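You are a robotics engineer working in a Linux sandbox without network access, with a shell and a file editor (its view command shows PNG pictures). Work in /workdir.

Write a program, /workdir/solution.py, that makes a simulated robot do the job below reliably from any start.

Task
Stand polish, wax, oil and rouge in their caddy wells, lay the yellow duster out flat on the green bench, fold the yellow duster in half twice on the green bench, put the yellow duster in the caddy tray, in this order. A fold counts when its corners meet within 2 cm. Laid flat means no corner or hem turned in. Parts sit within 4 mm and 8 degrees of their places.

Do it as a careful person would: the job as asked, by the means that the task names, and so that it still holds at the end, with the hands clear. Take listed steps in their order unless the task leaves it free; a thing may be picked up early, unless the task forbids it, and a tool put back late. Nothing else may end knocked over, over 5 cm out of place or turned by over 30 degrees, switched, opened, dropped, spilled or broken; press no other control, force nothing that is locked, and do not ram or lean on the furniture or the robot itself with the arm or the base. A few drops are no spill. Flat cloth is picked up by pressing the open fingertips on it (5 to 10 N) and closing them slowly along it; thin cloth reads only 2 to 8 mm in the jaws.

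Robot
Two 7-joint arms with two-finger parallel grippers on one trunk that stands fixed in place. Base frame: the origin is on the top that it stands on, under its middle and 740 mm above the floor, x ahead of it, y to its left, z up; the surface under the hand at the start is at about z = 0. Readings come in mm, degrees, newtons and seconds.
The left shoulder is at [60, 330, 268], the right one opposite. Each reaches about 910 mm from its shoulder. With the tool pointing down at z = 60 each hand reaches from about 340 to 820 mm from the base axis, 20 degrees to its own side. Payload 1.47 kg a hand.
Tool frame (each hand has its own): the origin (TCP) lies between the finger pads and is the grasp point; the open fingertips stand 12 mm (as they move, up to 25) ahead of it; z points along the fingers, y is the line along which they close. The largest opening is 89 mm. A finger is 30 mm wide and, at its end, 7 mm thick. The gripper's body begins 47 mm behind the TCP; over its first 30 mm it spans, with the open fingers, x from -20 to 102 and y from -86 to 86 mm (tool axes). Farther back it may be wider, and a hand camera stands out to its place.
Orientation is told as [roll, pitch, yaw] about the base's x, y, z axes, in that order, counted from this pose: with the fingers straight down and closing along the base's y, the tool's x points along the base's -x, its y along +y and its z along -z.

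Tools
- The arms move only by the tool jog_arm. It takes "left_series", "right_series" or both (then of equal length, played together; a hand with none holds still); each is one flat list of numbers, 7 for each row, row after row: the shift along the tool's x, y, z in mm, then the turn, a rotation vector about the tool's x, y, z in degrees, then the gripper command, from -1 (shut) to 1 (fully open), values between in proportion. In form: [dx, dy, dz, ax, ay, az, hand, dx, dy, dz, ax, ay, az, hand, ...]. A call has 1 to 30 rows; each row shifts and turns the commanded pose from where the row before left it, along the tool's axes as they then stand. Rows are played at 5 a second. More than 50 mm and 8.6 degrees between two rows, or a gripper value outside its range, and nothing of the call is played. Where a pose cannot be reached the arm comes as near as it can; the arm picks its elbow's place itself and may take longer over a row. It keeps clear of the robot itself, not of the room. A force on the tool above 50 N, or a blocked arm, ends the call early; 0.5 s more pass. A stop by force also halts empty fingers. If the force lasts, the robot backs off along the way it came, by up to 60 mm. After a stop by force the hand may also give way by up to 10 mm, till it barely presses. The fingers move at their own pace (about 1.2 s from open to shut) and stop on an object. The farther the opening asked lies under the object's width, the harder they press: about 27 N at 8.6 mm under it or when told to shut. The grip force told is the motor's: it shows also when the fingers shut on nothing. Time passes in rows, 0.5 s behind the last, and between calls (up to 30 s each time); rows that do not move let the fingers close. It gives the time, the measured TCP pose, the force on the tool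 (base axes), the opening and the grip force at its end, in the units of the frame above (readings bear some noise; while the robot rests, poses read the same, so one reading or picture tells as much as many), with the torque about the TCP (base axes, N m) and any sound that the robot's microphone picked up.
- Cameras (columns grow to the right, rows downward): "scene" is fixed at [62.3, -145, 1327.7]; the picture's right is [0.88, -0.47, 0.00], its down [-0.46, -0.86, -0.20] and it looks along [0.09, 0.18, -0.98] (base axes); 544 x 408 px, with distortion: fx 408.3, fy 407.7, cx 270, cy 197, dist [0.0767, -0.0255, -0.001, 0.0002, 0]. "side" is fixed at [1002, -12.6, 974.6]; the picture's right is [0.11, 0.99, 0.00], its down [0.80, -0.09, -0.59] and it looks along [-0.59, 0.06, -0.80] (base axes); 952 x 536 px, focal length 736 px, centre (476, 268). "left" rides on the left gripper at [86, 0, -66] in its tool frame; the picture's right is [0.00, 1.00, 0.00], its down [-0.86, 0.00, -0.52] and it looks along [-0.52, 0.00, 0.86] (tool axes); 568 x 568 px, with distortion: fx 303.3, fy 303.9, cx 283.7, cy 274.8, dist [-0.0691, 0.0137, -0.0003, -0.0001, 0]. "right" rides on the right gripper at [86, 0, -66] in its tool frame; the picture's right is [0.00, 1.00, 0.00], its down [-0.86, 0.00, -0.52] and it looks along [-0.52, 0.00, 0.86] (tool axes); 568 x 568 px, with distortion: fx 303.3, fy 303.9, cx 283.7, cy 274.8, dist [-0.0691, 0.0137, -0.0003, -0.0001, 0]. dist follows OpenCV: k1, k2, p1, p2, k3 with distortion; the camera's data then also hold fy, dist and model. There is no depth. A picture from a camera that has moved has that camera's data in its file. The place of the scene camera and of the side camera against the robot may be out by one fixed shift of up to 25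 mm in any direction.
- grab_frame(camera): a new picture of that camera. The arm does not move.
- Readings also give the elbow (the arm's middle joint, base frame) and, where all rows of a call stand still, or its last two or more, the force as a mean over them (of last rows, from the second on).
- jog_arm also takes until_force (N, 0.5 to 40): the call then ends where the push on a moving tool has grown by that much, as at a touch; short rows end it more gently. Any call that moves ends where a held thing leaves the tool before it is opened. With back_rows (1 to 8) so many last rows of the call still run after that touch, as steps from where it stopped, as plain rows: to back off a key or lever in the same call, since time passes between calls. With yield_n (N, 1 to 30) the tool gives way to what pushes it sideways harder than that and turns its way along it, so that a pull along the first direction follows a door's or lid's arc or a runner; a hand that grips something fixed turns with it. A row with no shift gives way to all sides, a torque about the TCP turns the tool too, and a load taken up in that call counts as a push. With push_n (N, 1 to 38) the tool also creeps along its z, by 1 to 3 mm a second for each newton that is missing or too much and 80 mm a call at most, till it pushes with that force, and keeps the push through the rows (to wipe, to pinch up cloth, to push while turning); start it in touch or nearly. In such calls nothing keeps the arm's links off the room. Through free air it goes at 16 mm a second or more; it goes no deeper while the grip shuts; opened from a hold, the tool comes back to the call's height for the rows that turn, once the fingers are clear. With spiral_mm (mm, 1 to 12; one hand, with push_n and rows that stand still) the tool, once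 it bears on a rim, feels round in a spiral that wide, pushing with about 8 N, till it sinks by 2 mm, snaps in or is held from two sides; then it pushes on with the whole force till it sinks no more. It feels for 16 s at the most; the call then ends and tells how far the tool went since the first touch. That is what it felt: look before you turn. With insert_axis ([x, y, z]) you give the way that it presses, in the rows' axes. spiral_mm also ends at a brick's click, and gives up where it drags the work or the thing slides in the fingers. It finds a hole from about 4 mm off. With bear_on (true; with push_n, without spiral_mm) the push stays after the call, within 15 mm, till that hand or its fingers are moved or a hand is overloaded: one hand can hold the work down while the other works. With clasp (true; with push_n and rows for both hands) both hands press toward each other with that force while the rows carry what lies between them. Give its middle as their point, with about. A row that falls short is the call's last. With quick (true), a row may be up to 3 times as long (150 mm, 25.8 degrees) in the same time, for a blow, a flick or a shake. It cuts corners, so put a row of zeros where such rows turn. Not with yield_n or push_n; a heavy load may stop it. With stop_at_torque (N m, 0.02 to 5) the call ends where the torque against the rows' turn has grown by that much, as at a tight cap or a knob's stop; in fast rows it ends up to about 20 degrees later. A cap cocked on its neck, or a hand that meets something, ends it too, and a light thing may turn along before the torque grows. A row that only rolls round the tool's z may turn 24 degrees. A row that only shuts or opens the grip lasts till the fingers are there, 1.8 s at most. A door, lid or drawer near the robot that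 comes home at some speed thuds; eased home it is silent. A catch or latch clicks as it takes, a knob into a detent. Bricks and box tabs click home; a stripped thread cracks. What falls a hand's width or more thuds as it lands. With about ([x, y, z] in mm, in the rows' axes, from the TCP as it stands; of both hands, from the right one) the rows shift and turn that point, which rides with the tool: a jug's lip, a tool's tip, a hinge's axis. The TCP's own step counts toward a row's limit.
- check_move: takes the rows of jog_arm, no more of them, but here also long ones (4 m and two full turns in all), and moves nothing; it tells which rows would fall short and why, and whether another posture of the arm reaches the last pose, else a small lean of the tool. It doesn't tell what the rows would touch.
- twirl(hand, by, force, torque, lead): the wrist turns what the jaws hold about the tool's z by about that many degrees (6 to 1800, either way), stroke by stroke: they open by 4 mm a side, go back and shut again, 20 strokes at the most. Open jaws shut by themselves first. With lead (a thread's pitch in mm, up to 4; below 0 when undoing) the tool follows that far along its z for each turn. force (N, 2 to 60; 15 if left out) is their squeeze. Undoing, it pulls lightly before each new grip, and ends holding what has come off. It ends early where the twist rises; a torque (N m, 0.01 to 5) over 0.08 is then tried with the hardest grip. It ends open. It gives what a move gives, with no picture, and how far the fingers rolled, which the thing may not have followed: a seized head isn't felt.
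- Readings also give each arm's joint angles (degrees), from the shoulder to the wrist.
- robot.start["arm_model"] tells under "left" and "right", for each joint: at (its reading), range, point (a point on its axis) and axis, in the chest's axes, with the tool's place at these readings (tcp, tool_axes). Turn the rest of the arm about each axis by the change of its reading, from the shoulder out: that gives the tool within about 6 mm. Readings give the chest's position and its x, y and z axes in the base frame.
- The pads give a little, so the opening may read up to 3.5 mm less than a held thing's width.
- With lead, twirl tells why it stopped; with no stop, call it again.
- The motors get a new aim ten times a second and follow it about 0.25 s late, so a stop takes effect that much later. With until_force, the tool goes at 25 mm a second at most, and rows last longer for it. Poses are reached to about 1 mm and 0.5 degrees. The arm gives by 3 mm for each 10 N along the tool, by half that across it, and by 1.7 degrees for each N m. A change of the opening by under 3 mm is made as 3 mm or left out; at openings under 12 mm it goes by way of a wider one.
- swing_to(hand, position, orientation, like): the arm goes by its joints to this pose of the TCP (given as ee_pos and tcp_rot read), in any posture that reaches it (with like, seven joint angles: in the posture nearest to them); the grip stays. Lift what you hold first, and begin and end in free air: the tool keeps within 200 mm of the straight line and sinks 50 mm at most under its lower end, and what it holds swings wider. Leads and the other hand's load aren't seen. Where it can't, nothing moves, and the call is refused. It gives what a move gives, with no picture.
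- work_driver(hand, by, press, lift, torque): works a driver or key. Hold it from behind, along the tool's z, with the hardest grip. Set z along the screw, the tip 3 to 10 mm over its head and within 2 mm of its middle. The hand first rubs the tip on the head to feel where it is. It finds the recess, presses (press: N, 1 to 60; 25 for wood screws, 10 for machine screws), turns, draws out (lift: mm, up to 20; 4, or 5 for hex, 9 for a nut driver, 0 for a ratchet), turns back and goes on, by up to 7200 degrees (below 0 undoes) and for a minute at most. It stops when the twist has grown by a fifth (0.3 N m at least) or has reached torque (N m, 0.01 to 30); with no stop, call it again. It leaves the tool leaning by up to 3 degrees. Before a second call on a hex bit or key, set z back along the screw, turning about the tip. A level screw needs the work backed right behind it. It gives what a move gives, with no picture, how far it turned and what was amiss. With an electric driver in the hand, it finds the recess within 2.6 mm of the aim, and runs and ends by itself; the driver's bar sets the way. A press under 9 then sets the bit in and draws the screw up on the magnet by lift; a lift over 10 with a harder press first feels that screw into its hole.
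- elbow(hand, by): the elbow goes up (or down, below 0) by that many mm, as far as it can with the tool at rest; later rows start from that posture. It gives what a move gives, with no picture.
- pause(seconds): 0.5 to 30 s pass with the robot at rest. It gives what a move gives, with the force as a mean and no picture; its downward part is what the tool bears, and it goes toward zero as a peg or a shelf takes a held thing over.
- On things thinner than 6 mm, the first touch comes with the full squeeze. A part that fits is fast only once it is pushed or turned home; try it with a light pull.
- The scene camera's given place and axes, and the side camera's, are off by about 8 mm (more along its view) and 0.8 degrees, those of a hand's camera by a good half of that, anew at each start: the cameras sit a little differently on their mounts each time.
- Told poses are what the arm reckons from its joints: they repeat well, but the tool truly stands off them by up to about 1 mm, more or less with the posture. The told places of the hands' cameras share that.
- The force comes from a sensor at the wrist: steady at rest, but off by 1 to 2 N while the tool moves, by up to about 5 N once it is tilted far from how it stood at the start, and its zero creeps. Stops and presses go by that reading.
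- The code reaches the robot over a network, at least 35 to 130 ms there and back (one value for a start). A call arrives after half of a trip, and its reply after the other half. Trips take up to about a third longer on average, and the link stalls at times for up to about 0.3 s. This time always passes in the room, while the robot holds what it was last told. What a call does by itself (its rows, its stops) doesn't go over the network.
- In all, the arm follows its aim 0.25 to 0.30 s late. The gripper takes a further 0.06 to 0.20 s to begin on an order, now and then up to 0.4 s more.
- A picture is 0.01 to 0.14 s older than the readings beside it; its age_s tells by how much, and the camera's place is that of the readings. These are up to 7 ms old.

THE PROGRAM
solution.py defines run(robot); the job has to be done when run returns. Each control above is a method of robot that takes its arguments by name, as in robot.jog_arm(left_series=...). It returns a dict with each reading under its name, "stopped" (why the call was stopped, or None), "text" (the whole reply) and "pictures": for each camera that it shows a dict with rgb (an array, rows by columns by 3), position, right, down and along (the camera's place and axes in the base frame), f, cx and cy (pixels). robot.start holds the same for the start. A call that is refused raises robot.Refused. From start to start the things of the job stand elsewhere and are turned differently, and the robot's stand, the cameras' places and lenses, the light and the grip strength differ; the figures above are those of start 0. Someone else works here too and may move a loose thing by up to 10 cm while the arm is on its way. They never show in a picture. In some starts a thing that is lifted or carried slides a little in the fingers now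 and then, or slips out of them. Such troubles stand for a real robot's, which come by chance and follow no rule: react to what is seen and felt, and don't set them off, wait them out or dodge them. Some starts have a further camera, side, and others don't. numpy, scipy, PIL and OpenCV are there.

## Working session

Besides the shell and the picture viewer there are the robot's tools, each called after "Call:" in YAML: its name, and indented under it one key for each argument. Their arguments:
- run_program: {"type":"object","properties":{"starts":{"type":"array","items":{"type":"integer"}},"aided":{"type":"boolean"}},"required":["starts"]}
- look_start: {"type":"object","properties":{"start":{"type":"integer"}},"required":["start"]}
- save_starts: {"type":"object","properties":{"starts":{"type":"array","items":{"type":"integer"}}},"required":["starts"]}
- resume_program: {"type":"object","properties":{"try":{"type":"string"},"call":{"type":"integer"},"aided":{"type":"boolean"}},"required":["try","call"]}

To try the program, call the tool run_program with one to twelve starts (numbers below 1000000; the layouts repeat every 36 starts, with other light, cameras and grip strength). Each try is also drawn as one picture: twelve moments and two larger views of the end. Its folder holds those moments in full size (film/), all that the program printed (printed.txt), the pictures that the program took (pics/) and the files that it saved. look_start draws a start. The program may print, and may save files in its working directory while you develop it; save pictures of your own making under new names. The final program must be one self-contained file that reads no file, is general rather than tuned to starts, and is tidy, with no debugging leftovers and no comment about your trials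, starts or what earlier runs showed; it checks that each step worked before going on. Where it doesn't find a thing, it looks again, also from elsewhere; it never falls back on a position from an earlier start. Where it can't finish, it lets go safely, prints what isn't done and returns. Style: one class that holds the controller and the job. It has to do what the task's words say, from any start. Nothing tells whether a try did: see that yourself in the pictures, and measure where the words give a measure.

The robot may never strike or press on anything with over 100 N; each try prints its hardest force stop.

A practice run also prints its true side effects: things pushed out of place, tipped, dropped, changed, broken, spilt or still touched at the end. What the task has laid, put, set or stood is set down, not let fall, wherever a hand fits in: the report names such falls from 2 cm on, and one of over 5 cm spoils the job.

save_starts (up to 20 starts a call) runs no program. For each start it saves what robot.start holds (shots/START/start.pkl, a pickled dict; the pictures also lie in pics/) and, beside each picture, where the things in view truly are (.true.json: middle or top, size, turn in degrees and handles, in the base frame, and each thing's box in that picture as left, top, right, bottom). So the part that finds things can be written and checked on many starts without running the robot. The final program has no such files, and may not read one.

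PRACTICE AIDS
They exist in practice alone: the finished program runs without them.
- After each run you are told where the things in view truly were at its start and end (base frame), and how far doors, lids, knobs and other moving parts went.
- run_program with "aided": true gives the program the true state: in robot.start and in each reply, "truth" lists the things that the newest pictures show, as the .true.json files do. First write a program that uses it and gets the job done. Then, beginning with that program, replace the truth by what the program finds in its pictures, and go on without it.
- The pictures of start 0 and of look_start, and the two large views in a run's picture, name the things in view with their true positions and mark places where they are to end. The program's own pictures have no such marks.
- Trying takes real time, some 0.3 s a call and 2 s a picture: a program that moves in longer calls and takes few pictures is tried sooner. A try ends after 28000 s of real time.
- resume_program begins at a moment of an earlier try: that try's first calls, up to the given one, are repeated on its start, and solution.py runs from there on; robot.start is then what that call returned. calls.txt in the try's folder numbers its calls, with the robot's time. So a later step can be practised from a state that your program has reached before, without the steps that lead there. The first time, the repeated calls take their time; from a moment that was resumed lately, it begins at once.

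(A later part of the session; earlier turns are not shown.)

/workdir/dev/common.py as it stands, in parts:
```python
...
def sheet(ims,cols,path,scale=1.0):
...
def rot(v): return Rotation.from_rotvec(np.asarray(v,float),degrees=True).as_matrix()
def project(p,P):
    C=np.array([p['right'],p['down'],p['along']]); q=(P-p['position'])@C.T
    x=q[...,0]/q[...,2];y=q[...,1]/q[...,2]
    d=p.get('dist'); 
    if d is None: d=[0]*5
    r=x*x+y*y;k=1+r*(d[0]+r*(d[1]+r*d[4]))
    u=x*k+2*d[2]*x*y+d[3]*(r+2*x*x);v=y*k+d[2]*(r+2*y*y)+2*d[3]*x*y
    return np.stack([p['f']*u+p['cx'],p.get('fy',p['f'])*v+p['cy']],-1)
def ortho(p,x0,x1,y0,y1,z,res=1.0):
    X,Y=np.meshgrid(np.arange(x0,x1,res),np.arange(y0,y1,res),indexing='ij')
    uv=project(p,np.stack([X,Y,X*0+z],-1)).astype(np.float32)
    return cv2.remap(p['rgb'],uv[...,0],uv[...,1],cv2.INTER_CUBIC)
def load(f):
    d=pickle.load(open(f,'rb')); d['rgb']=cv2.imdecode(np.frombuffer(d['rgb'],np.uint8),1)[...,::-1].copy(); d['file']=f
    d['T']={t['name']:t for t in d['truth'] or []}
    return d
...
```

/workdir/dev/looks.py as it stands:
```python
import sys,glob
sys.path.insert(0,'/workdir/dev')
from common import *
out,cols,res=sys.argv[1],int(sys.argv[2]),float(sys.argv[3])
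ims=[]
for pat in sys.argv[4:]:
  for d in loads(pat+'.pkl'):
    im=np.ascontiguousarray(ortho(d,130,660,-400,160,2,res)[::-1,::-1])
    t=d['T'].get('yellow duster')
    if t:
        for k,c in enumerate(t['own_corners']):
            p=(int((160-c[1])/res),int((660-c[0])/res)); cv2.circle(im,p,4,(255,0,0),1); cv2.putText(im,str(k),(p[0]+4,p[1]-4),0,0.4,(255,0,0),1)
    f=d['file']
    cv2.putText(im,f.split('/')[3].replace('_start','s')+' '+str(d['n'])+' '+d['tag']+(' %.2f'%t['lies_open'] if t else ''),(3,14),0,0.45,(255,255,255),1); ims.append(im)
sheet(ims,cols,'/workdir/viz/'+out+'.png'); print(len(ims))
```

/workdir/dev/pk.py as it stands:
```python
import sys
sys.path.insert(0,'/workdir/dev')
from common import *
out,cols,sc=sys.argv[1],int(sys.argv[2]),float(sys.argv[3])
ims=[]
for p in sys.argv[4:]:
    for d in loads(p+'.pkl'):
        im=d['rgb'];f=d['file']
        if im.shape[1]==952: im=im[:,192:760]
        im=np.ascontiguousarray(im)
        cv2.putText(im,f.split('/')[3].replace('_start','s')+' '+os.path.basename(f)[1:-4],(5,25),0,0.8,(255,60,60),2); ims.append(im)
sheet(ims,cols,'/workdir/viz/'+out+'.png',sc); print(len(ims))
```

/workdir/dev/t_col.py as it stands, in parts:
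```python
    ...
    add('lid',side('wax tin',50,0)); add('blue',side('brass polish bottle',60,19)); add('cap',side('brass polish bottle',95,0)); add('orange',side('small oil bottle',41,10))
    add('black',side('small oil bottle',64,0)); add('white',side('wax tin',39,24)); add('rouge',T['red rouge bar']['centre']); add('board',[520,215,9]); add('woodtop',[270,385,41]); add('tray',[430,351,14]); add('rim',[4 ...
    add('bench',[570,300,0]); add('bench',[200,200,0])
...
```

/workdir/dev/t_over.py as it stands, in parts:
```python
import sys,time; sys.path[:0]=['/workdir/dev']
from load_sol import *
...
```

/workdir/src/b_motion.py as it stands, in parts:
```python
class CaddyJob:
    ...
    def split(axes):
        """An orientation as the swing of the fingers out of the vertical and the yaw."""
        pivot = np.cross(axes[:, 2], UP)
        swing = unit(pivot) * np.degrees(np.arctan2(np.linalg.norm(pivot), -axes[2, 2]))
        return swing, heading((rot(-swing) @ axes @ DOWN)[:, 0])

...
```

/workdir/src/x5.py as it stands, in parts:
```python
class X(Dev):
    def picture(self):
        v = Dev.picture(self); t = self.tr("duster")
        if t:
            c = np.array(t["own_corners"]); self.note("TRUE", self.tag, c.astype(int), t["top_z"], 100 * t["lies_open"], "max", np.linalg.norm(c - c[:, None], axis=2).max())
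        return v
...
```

View /workdir/start0/pics/000_side.png

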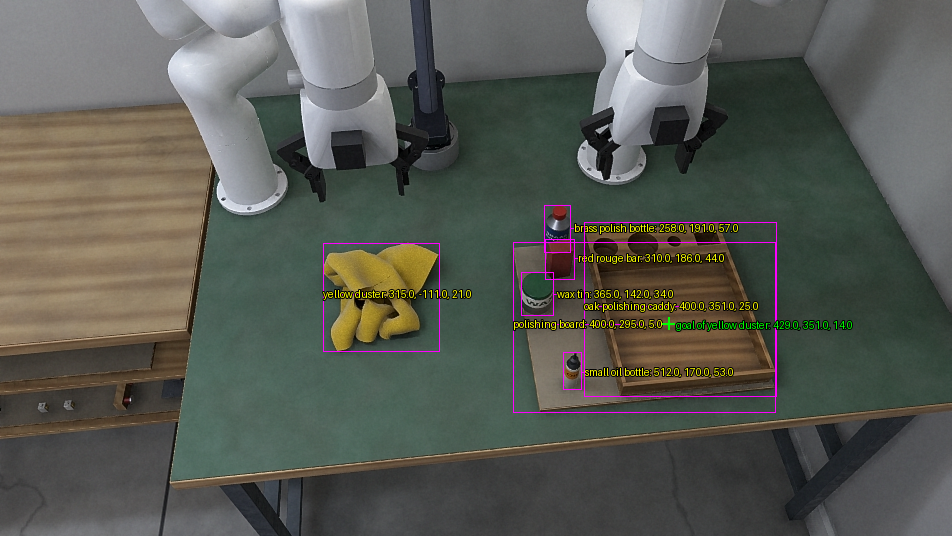

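View /workdir/viz/a.png

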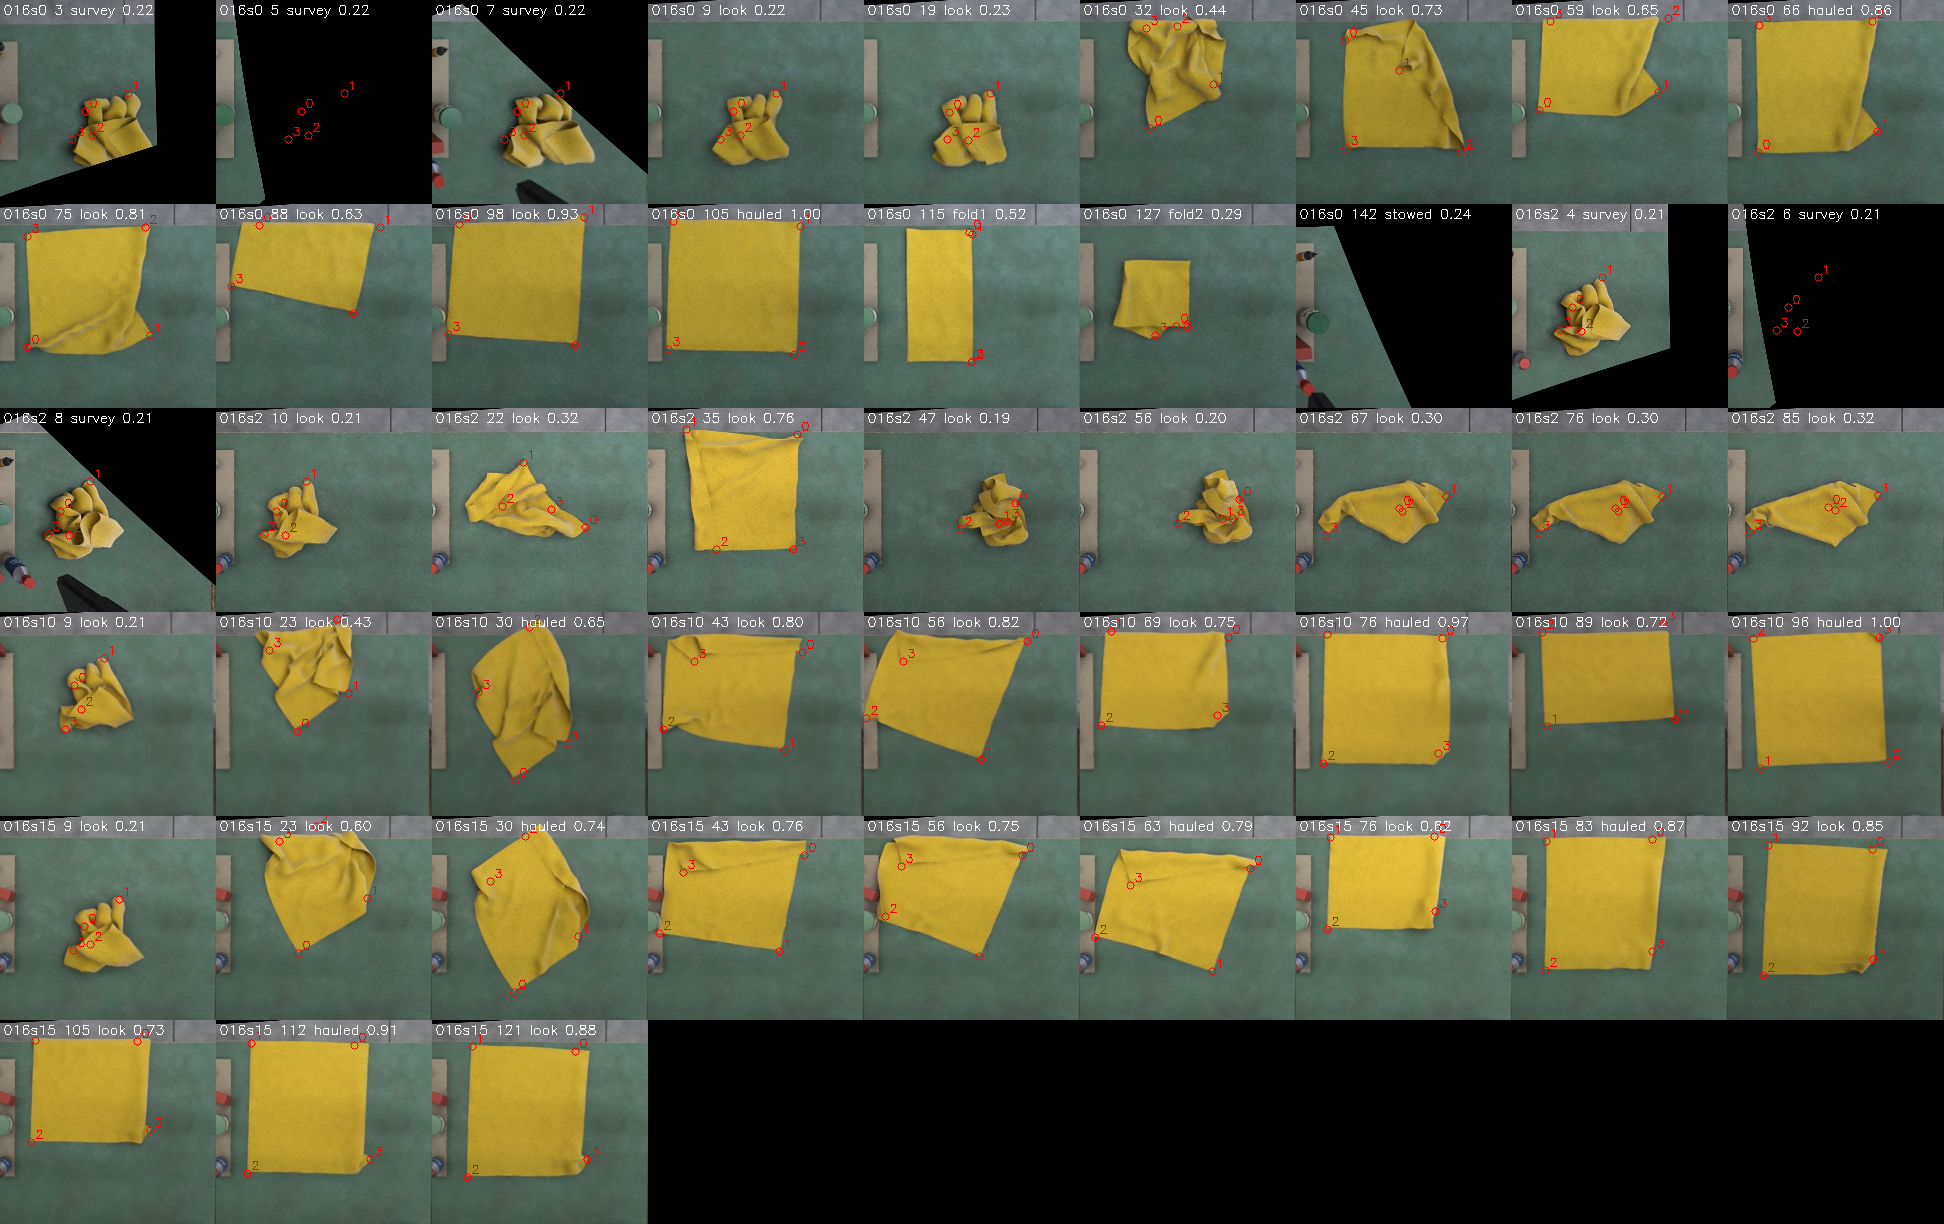

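```bash
cd /workdir/runs; for s in 2 10 15 17 18 21 23 25 27 31 32; do echo "== $s"; grep -E "TRUE (look|hauled|fold|stow)|pinched|stretched|HITCH|FAILED|draw out" 016_start$s/log.txt | sed -E 's/^\[([0-9]+) [^]]*\] /\1 /' | python3 -c "
import sys,re,ast
o=[]
for l in sys.stdin:
    n,k,*r=l.split()
    if k=='TRUE':
        m=re.search(r'(\[\[.*\]\]) (\S+) (\S+)',l); z=[c[2] for c in ast.literal_eval(m[1])]
        o.append('|%s:%s%d'%(n,r[0][0],float(m[3]))+(str(z).replace(' ','') if float(m[3])>95 else ''))
    elif k=='pinched': o.append('p'+'/'.join(str(x[3]) for x in ast.literal_eval(' '.join(r))))
    elif k=='stretched': o.append('s%d%s%s'%(float(r[0]),'O' if r[6]=='True' else '',''.join(r[7:])))
    elif k=='draw': o.append('D')
    else: o.append('H('+' '.join(r)[:34].replace('a hand does not hold the duster','miss')+')')
print(' '.join(o))"; done
```

```text
== 2
|10:l21 D p6.8 |22:l32 p6.8/2.8 s268[2.8,2.4] |35:l76 p7.2/2.4 H(miss) |47:l19 D p0.0 H(miss) |56:l20 D p5.6 |67:l30 p9.2/0.0 H(miss) |76:l30 p7.6/0.0 H(miss) |85:l32 p6.8/3.2 s325[4.0,3.2] H(the duster would not lie flat)
== 10
|9:l21 p3.2/3.5 s199[3.2,3.5] |23:l43 |30:h65 p2.4/2.4 s298[2.4,2.4] |43:l80 p2.4/11.5 s333[2.4,11.2] |56:l82 p2.9/8.0 s292O[2.4,2.9] |69:l75 |76:h97[1,1,2,1] p2.9/2.4 s314O[2.9,2.4] |89:l72 |96:h100[2,2,1,14] p2.9/2.9 |106:f52 p4.0/11.2 |119:f27 p4.8/5.1 |132:s25
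== 15
|9:l21 p6.7/7.0 s222[6.7,4.1] |23:l60 |30:h74 p7.0/2.2 s317[2.2,2.2] |43:l76 p8.1/10.7 s330[3.7,10.4] |56:l75 |63:h79 p2.2/2.2 s281O[2.2,2.2] |76:l62 |83:h87 p0.0/5.9 H(miss) |92:l85 p2.2/7.0 s278O[2.2,6.7] |105:l73 |112:h91 p0.0/7.0 H(miss) |121:l88 p5.5/7.0 s273O[2.2,6.3] H(the duster would not lie flat)
== 17
|9:l21 D p8.4 |21:l29 p6.8/8.1 s279[5.3,3.7] |34:l40 |41:h40 p6.8/6.8 s373[4.0,2.5] |54:l50 p8.1/2.5 s282[2.5,1.9] |67:l67 |74:h69 p2.5/2.5 s313[2.5,2.5] |87:l82 |95:h82 p0.0/2.5 H(miss) |104:l78 p0.0/5.9 H(miss) |113:l77 p3.7/7.1 s311O[3.7,5.6] H(the duster would not lie flat)
== 18
|8:l22 D p3.2 |20:l41 p2.4/2.8 s240[2.4,2.8] |33:l53 |40:h69 p2.4/6.8 s287O[2.4,2.4] |53:l75 |60:h100[1,13,1,9] p0.0/2.4 H(miss) |69:l98[1,13,1,9] p2.4/2.8 |79:f53 p4.0/6.8 |91:f27 p9.2/11.2 |104:s25
== 21
|9:l22 p4.8/5.2 s249[2.9,2.9] |23:l42 p4.4/3.6 s307[2.3,3.6] |36:l60 |43:h83 H(the left hand fell short) H(the left hand fell short)
== 23
|9:l21 D p6.3 |21:l36 p6.3/8.1 s215[5.1,7.2] |34:l44 |41:h45 p7.2/2.4 s238[3.3,2.4] |54:l39 |61:h40 p6.9/6.3 s239[2.1,3.3] |74:l82 p5.1/2.4 s299O[2.4,2.4] |87:l72 |95:h100[1,1,4,1] p2.4/2.4 |105:f53 p91.2/91.5 H(stopped in row 3 (left hand): the )
== 25
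|10:l21 D p5.9 |21:l36 p8.0/8.8 s218[3.5,5.9] |34:l50 |41:h74 p2.8/2.4 s302O[2.8,2.4] |54:l76 |61:h100[1,17,6,1] p35.3/2.4 s373[35.7,2.4] |74:l37 p3.5/8.0 s196[3.5,7.7] |87:l41 |94:h41 p8.0/0.0 H(miss) |103:l41 p5.9/5.6 s227[2.8,2.4] |116:l56 p3.5/2.4 s194[3.5,2.4] H(the duster would not lie flat)
== 27
|10:l20 D p1.2 |21:l32 p3.2/3.2 s246[3.2,3.2] |34:l37 |41:h38 p4.1/7.7 H(miss) |50:l37 p7.7/2.4 s372[3.6,2.4] |63:l40 D p2.4 |75:l57 p8.3/2.0 s284[2.0,2.0] |88:l51 |95:h54 p2.7/2.7 s324[2.7,2.7] |108:l58 |115:h62 p8.3/2.4 s271[2.7,2.4] H(the duster would not lie flat)
== 31
|10:l22 D p7.7 |22:l43 p1.9/8.4 s308[1.9,2.4] |35:l81 p2.4/2.4 s306O[2.4,2.4] |48:l70 |56:h99[1,1,1,1] p2.9/2.4 s293O[2.4,2.4] |69:l72 H(stopped in row 12 (right hand): th) |78:l100[-5,8,2,2] p2.4/2.4 |88:f52 p55.9/91.7 H(stopped in row 3 (right hand): the)
== 32
|9:l21 D p6.1 |21:l31 p6.7/2.7 s302[5.2,2.3] |34:l49 |41:h55 p3.6/6.7 s287[3.6,3.6] |54:l56 |61:h70 p2.3/2.3 s255[2.3,2.3] |74:l74 |81:h77 p4.0/2.1 s372[3.6,2.1] |94:l48 p2.3/6.3 s211[2.3,2.3] |108:l74 p7.1/7.6 s288O[6.7,2.1] |121:l74 |128:h98[1,1,-18,1] p5.7/2.3 s265O[2.3,2.3] H(the duster would not lie flat)
```

```bash
cd /workdir; python3 dev/looks.py a 10 2.9 '016_start17/p*_left_[lhf]*' '016_start18/p*_left_[lhf]*' '016_start21/p*_left_[lhf]*' '016_start23/p*_left_[lhf]*' '016_start25/p*_left_[lhf]*' '016_start27/p*_left_[lhf]*' '016_start31/p*_left_[lhf]*' '016_start32/p*_left_[lhf]*'
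```

```text
76
```

View /workdir/viz/a.png

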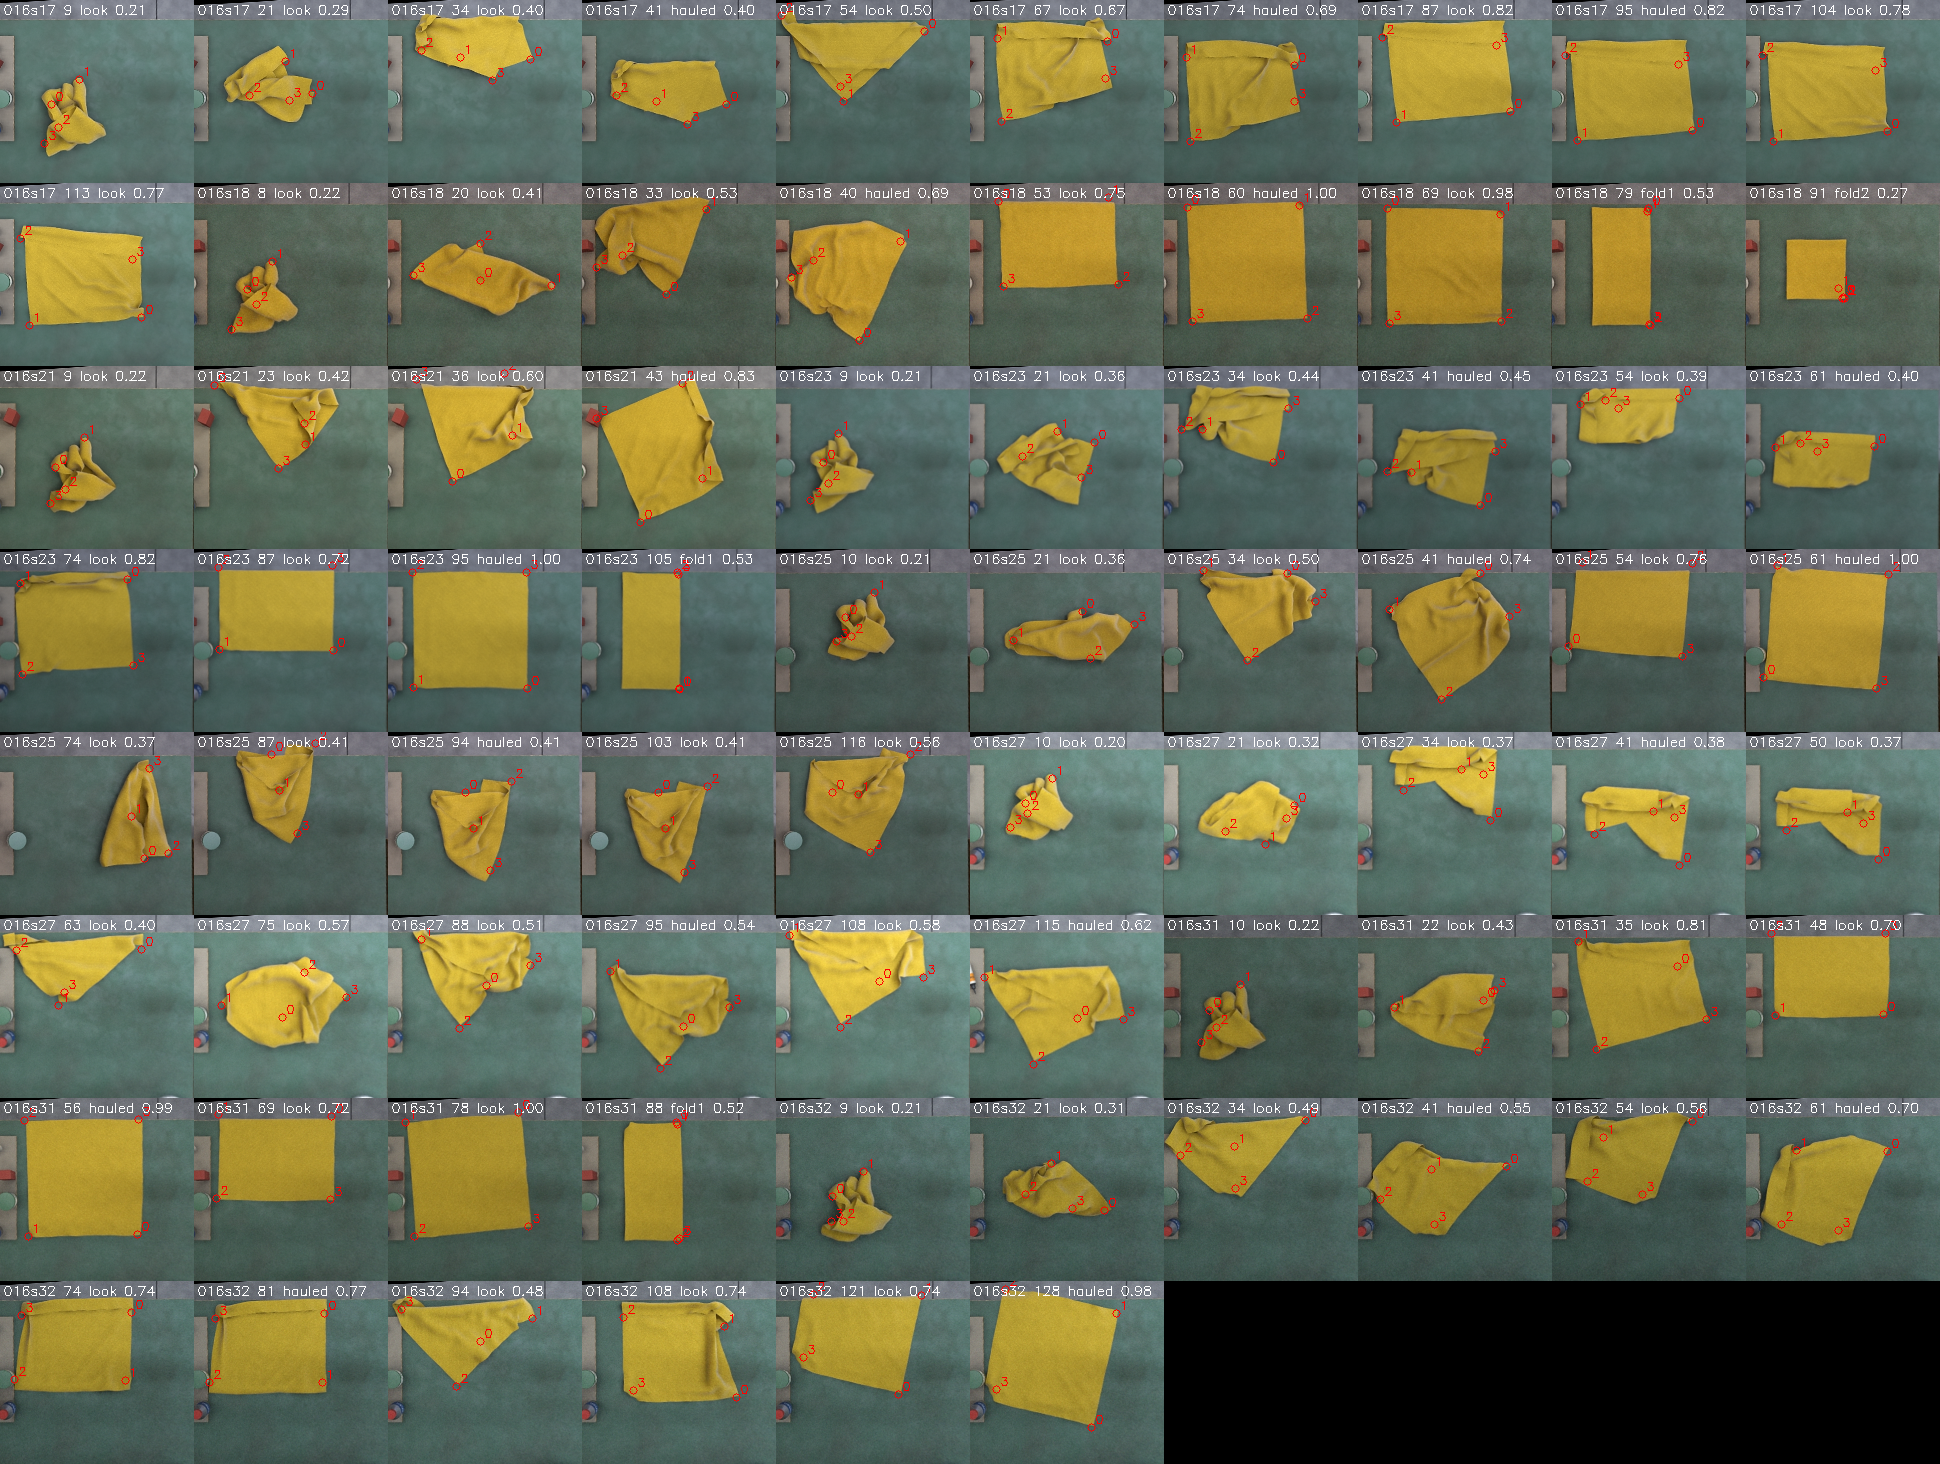

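```bash
cd /workdir; cat > dev/t_miss.py <<'E'
import sys,re,ast,glob
sys.path.insert(0,'/workdir/dev')
from common import *
ims=[]
for run in sys.argv[2:]:
  for f in sorted(glob.glob('/workdir/runs/%s_start*/log.txt'%run)):
    pair=None
    for l in open(f):
        n=int(l[1:].split()[0])
        if '] pair' in l:
            pl,tw=[ast.literal_eval(x) for x in re.findall(r'\{[^}]*\}',l)][:2]; pair=(n,pl,tw)
        if '] pinched' in l and pair:
            r=ast.literal_eval(l[l.index('[['):]); n0,pl,tw=pair; pair=None
            pics=[p for p in sorted(glob.glob(os.path.dirname(f)+'/p*_left_*.pkl')) if int(os.path.basename(p)[1:].split('_')[0])<=n0]
            pics.sort(key=lambda p:int(os.path.basename(p)[1:].split('_')[0]))
            for h,pos,force,op in r:
                if (op<1.2)!=(sys.argv[1]=='miss') : continue
                if sys.argv[1]!='miss' and (op>3.2 or len(ims)>=24): continue
                d=load(pics[-1]); m=d['mount']; A=np.column_stack([d['right'],d['down'],d['along']]); d['position']=d['position']+A@m[:3]; A=A@rot(m[3:]); d['right'],d['down'],d['along']=A.T
                p=np.array(pl[h]); s=np.subtract(pl['left'],pl['right']); s/=np.linalg.norm(s); a=np.array([-s[1],s[0]])
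                im=np.ascontiguousarray(ortho(d,p[0]-60,p[0]+60,p[1]-60,p[1]+60,2,0.5)[::-1,::-1])
                px=lambda q:(int((p[1]+60-q[1])*2),int((p[0]+60-q[0])*2))
                for w in (-1,1): cv2.polylines(im,[np.array([px(p+w*a*u+s*v) for u,v in((22,-15),(29,-15),(29,15),(22,15))])],True,(255,0,0),1)
                for c in d['T']['yellow duster']['own_corners']: cv2.circle(im,px(c),4,(0,0,255),1)
                cv2.putText(im,'%s %d %s %.1f'%(f.split('/')[3].replace('_start','s'),n,h[0],op),(3,14),0,0.5,(255,255,255),1); ims.append(im)
sheet(ims,8,'/workdir/viz/%s.png'%sys.argv[1]); print(len(ims))
E
python3 dev/t_miss.py miss 016;  python3 dev/t_miss.py hit 016; python3 -c "
from PIL import Image
a,b=Image.open('viz/miss.png'),Image.open('viz/hit.png');c=Image.new('RGB',(a.width,a.height+b.height+10));c.paste(a,(0,0));c.paste(b,(0,a.height+10));c.save('viz/a.png')"
```

```text
9
24
```

View /workdir/viz/a.png

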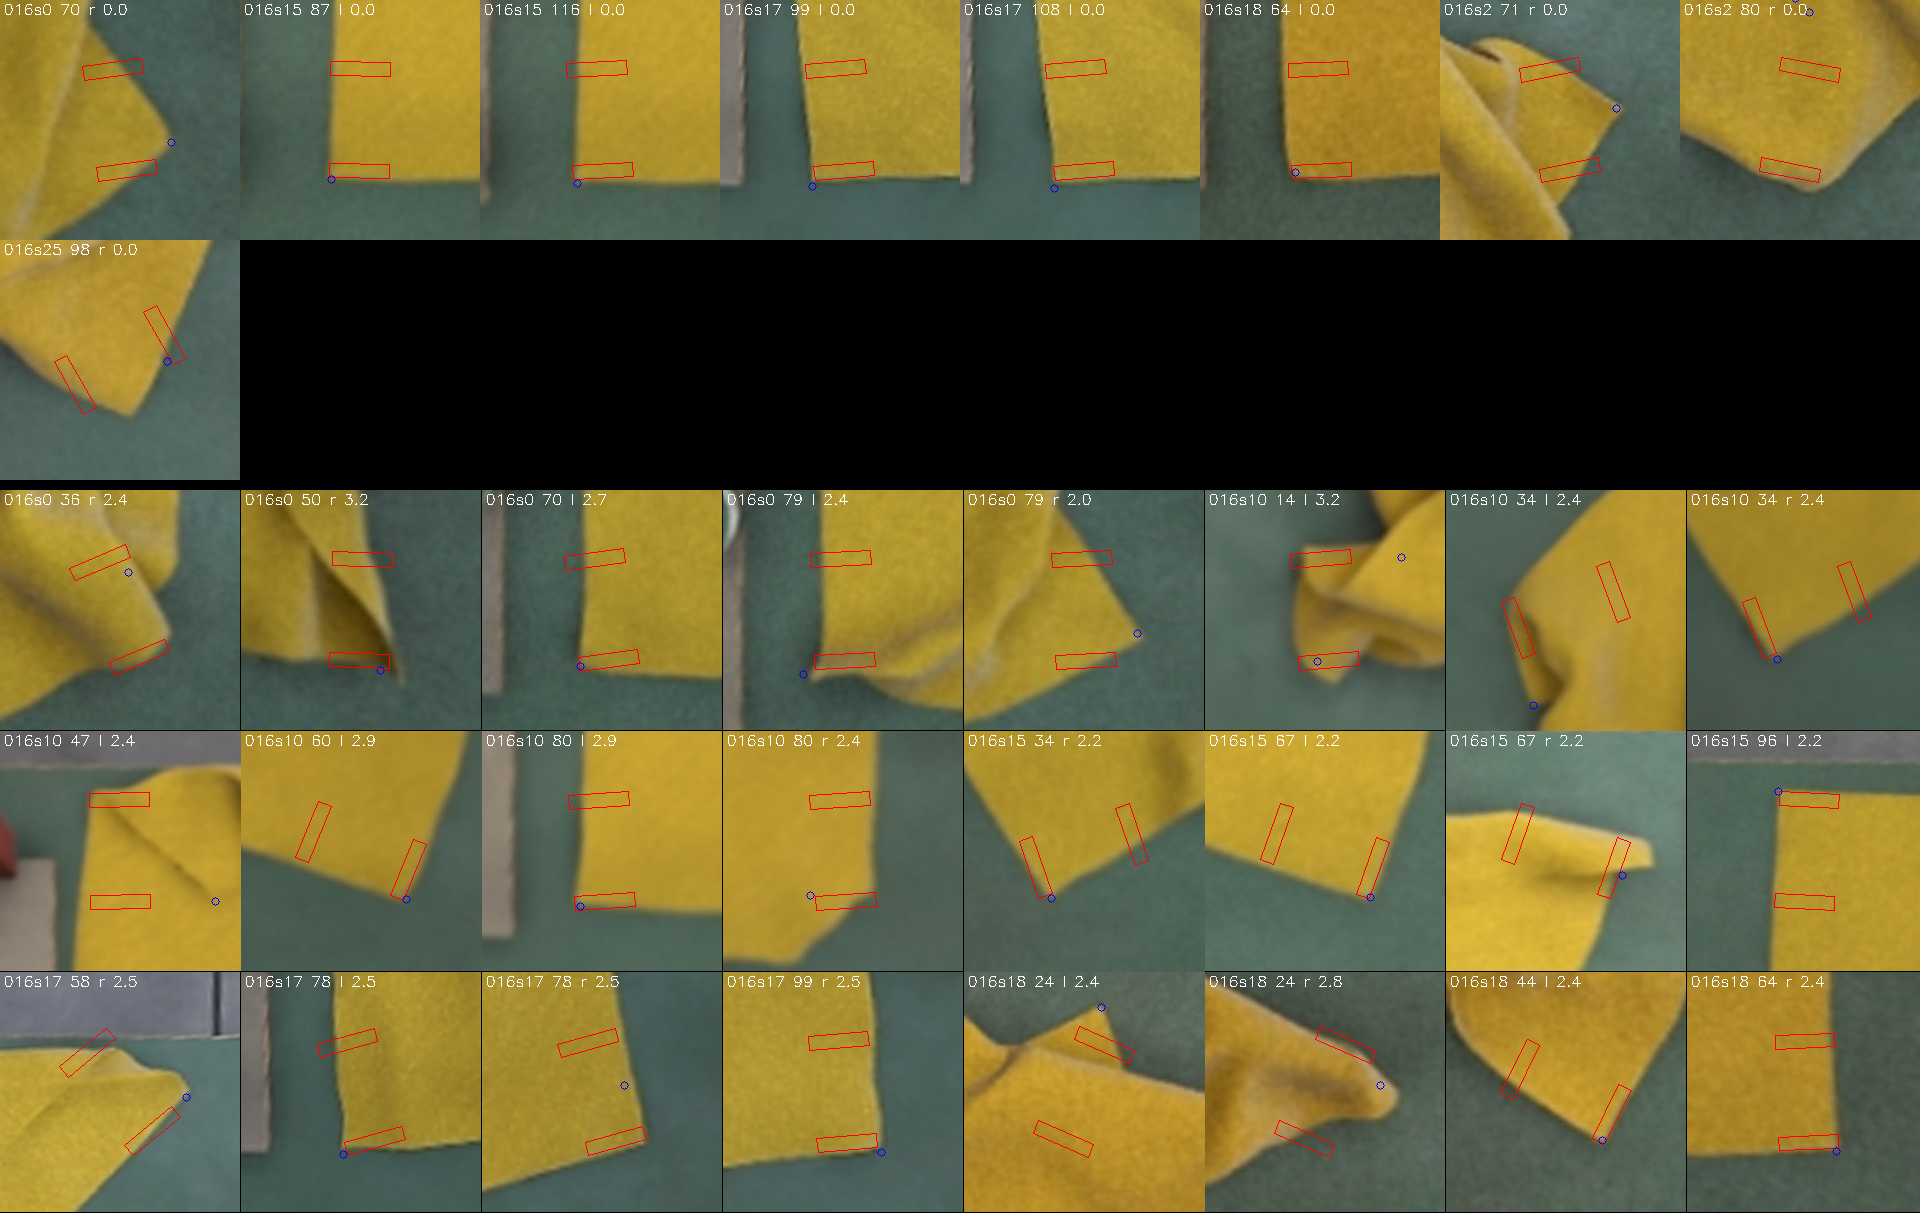

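```bash
cd /workdir; ls runs/014_start0 runs/015_start0 runs/016_start18 | grep -v "^$" | tr '\n' ' '; cut -c1-220 runs/015_start0/log.txt; grep -hE "fold2|stowed|STOW|FOLD2|quad|hung|lifted" runs/016_start1[08]/log.txt | cut -c1-200; python3 dev/pk.py a 5 0.68 '015_start0/p*' '016_start18/p0[89]*' '016_start18/p1*' '016_start10/p1[23]*'
```

```text
runs/014_start0: calls.txt film film.png log.txt moves.txt p002_left_fold1.pkl p007_right_shut.pkl p009_right_lifted.pkl p011_side_hung.pkl p013_left_laid.pkl p016_left_fold2.pkl p021_right_shut.pkl p023_right_lifted.pkl p025_side_hung.pkl p028_left_laid.pkl p031_side_end.pkl pics printed.txt solution.py runs/015_start0: calls.txt film film.png log.txt moves.txt p002_left_look.pkl p007_right_shut.pkl p009_right_lifted.pkl p011_right_again.pkl p013_side_hung.pkl p015_left_laid.pkl p018_left_look.pkl p023_right_shut.pkl p025_right_lifted.pkl p027_side_hung.pkl p029_left_laid.pkl p032_left_look.pkl p037_right_shut.pkl p039_right_lifted.pkl p041_side_hung.pkl p043_left_laid.pkl p046_left_look.pkl p053_right_shut.pkl p055_right_lifted.pkl p057_right_again.pkl p059_side_hung.pkl p061_left_laid.pkl p064_left_look.pkl pics printed.txt solution.py runs/016_start18: calls.txt film film.png log.txt moves.txt p002_left_survey.pkl p004_left_survey.pkl p006_left_survey.pkl p008_left_look.pkl p020_left_look.pkl p030_side_trailed.pkl p033_left_look.pkl p040_left_hauled.pkl p050_side_trailed.pkl p053_left_look.pkl p060_left_hauled.pkl p069_left_look.pkl p079_left_fold1.pkl p085_right_lifted.pkl p087_side_hung.pkl p091_left_fold2.pkl p097_right_lifted.pkl p100_side_hung.pkl p104_left_stowed.pkl pics printed.txt solution.py [2 190s 2r] TRUE look [[330, -99, 7], [341, -108, 1], [326, -106, 1], [325, -99, 5]] 16.0 26.0 sides [5.4, 15.4, 15.1, 8.1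]
[2 190s 2r] [46, 10, 22, 5, 1.0]
[6 200s 39r] pinched [['left', [465.0, 39.4, 27.2], [4.9, -1.2, 22.9], 11.2], ['right', [461.0, -95.5, 28.7], [5.2, 1.7, 20.6], 13.6]]
[7 200s 41r] snap shut [[331, -97, 6], [339, -106, 1], [325, -103, 1], [323, -95, 6]] 28.0 0.2
[8 202s 57r] lifted [['left', 8.3], ['right', 12.1]]
[9 202s 59r] snap lifted [[323, -88, 6], [326, -96, 1], [312, -92, 2], [310, -84, 6]] 59.0 0.2
[10 204s 67r] again 2.7
[11 204s 69r] snap again [[325, -88, 6], [327, -96, 1], [314, -92, 2], [312, -84, 6]] 56.0 0.2
[13 208s 93r] snap hung [[275, -66, 33], [293, -76, 22], [287, -72, 12], [276, -62, 15]] 198.0 0.1
[15 212s 120r] snap laid [[305, -91, 3], [319, -89, 1], [298, -90, 1], [285, -78, 4]] 40.0 0.2
[18 219s 139r] TRUE look [[305, -91, 3], [319, -88, 1], [297, -90, 1], [285, -78, 4]] 27.0 25.0 sides [23.9, 14.5, 22.1, 17.2]
[18 219s 139r] [60, -4, 22, 0, 0.0]
[22 232s 193r] pinched [['left', [427.3, 41.5, 28.2], [-2.3, 0.1, 22.9], 11.2], ['right', [443.3, -91.6, 28.3], [6.6, 1.0, 25.5], 8.0]]
[23 232s 195r] snap shut [[347, -95, 4], [357, -97, 1], [336, -101, 1], [325, -90, 5]] 36.0 0.2
[24 234s 210r] lifted [['left', 9.2], ['right', 6.5]]
[25 234s 211r] snap lifted [[342, -89, 4], [347, -93, 1], [327, -94, 1], [320, -84, 5]] 65.0 0.2
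[27 237s 230r] snap hung [[275, -83, 79], [285, -83, 61], [275, -86, 56], [267, -77, 57]] 208.0 0.1
[29 241s 254r] snap laid [[316, -83, 5], [309, -85, 1], [299, -87, 3], [295, -75, 8]] 46.0 0.2
[32 247s 272r] TRUE look [[315, -83, 5], [308, -85, 1], [298, -87, 3], [294, -75, 7]] 33.0 23.0 sides [22.6, 8.3, 10.4, 13.3]
[32 247s 272r] [46, 10, 22, 5, 0.0]
[36 259s 316r] pinched [['left', [427.2, 40.6, 27.3], [-4.3, -0.7, 24.3], 9.2], ['right', [446.6, -91.1, 27.7], [-5.4, 1.2, 22.3], 8.0]]
[37 259s 317r] snap shut [[349, -89, 6], [331, -87, 1], [324, -92, 5], [321, -80, 10]] 38.0 0.2
[38 261s 334r] lifted [['left', 7.7], ['right', 6.5]]
[39 261s 336r] snap lifted [[355, -91, 3], [331, -83, 1], [325, -87, 3], [323, -76, 7]] 65.0 0.2
[41 264s 354r] snap hung [[278, -74, 83], [285, -61, 49], [277, -65, 51], [271, -58, 55]] 205.0 0.1
[43 268s 383r] snap laid [[333, -80, 3], [308, -62, 1], [304, -67, 4], [304, -54, 9]] 44.0 0.2
[48 277s 403r] TRUE look [[332, -81, 2], [308, -63, 1], [303, -68, 2], [302, -55, 7]] 32.0 23.0 sides [40.0, 30.0, 7.1, 14.0]
[48 277s 403r] [30, 14, 22, 8, 1.0]
[52 287s 441r] pinched [['left', [437.2, 45.4, 28.1], [4.7, -0.2, 22.7], 12.8], ['right', [441.3, -85.8, 27.7], [4.4, -0.9, 21.8], 13.6]]
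[53 287s 443r] snap shut [[332, -81, 2], [308, -63, 1], [303, -66, 2], [303, -53, 8]] 32.0 0.2
[54 290s 460r] lifted [['left', 8.0], ['right', 12.8]]
[55 290s 461r] snap lifted [[327, -75, 3], [301, -60, 1], [298, -62, 3], [299, -49, 8]] 61.0 0.2
[56 292s 472r] again 12.1
[57 292s 474r] snap again [[327, -75, 3], [301, -60, 1], [298, -62, 3], [299, -49, 8]] 61.0 0.2
[59 295s 491r] snap hung [[254, -65, 76], [272, -41, 32], [256, -39, 39], [245, -36, 47]] 202.0 0.1
[61 299s 523r] snap laid [[333, -66, 1], [305, -45, 1], [302, -45, 3], [304, -40, 7]] 40.0 0.2
[64 305s 539r] TRUE look [[332, -67, 1], [305, -45, 1], [302, -45, 3], [303, -40, 7]] 33.0 22.0 sides [40.1, 34.8, 3.6, 6.5]
[107 245s 797r] quad [[[242.9, -123.0], [585.7, -118.1], [583.6, 48.6], [244.0, 47.4]], 4.5, 5.3]
[107 245s 797r] FOLD2 {'width': 60.0, 'push': 20.0}
[113 258s 847r] snap lifted [[267, -115, 6], [268, -117, 1], [555, -111, 1], [535, -105, 17]] 46.0 0.4
[115 261s 868r] snap hung [[261, -113, 29], [277, -115, 20], [279, -104, 20], [304, -100, 45]] 194.0 0.1
[119 272s 911r] TRUE fold2 [[324, -120, 8], [319, -117, 1], [323, -105, 1], [344, -110, 1]] 21.0 27.0 max 26.0
[119 272s 911r] quad [[[318.6, -121.6], [494.0, -127.8], [497.7, 41.8], [324.4, 55.7]], 7.1, 6.0]
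[119 272s 911r] STOW {'width': 50.0, 'inset': 10.0, 'draw': 1.0}
[125 283s 953r] snap lifted [[322, -115, 5], [313, -109, 1], [317, -96, 1], [336, -102, 1]] 46.0 0.2
[128 291s 995r] snap hung [[322, 290, 101], [292, 326, 70], [288, 333, 79], [333, 349, 77]] 236.0 0.1
[132 302s 1033r] TRUE stowed [[355, 277, 15], [323, 323, 36], [323, 338, 15], [385, 349, 15]] 50.0 25.0 max 78.0
[79 196s 599r] quad [[[246.6, -125.5], [587.2, -124.7], [589.2, 45.6], [245.3, 44.8]], 4.6, 3.7]
[79 196s 599r] FOLD2 {'width': 60.0, 'push': 20.0}
[85 215s 685r] snap lifted [[564, -121, 1], [552, -115, 15], [271, -123, 5], [273, -120, 1]] 43.0 0.5
[87 218s 709r] snap hung [[283, -121, 22], [299, -112, 34], [268, -125, 28], [281, -117, 24]] 192.0 0.1
[91 229s 761r] TRUE fold2 [[327, -122, 1], [355, -109, 1], [325, -126, 7], [324, -121, 1]] 20.0 27.0 max 35.0
[91 229s 761r] quad [[[321.0, -128.7], [495.8, -131.5], [495.9, 43.1], [321.5, 44.6]], 3.8, 2.5]
[91 229s 761r] STOW {'width': 60.0, 'inset': 10.0, 'draw': 1.0}
[97 240s 807r] snap lifted [[317, -113, 1], [342, -101, 1], [327, -124, 7], [314, -111, 1]] 46.0 0.2
[100 248s 857r] snap hung [[328, 282, 101], [351, 291, 101], [305, 274, 122], [326, 286, 106]] 237.0 0.1
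[104 258s 903r] TRUE stowed [[348, 278, 15], [363, 297, 15], [358, 271, 23], [345, 285, 16]] 43.0 25.0 max 27.7
32
```

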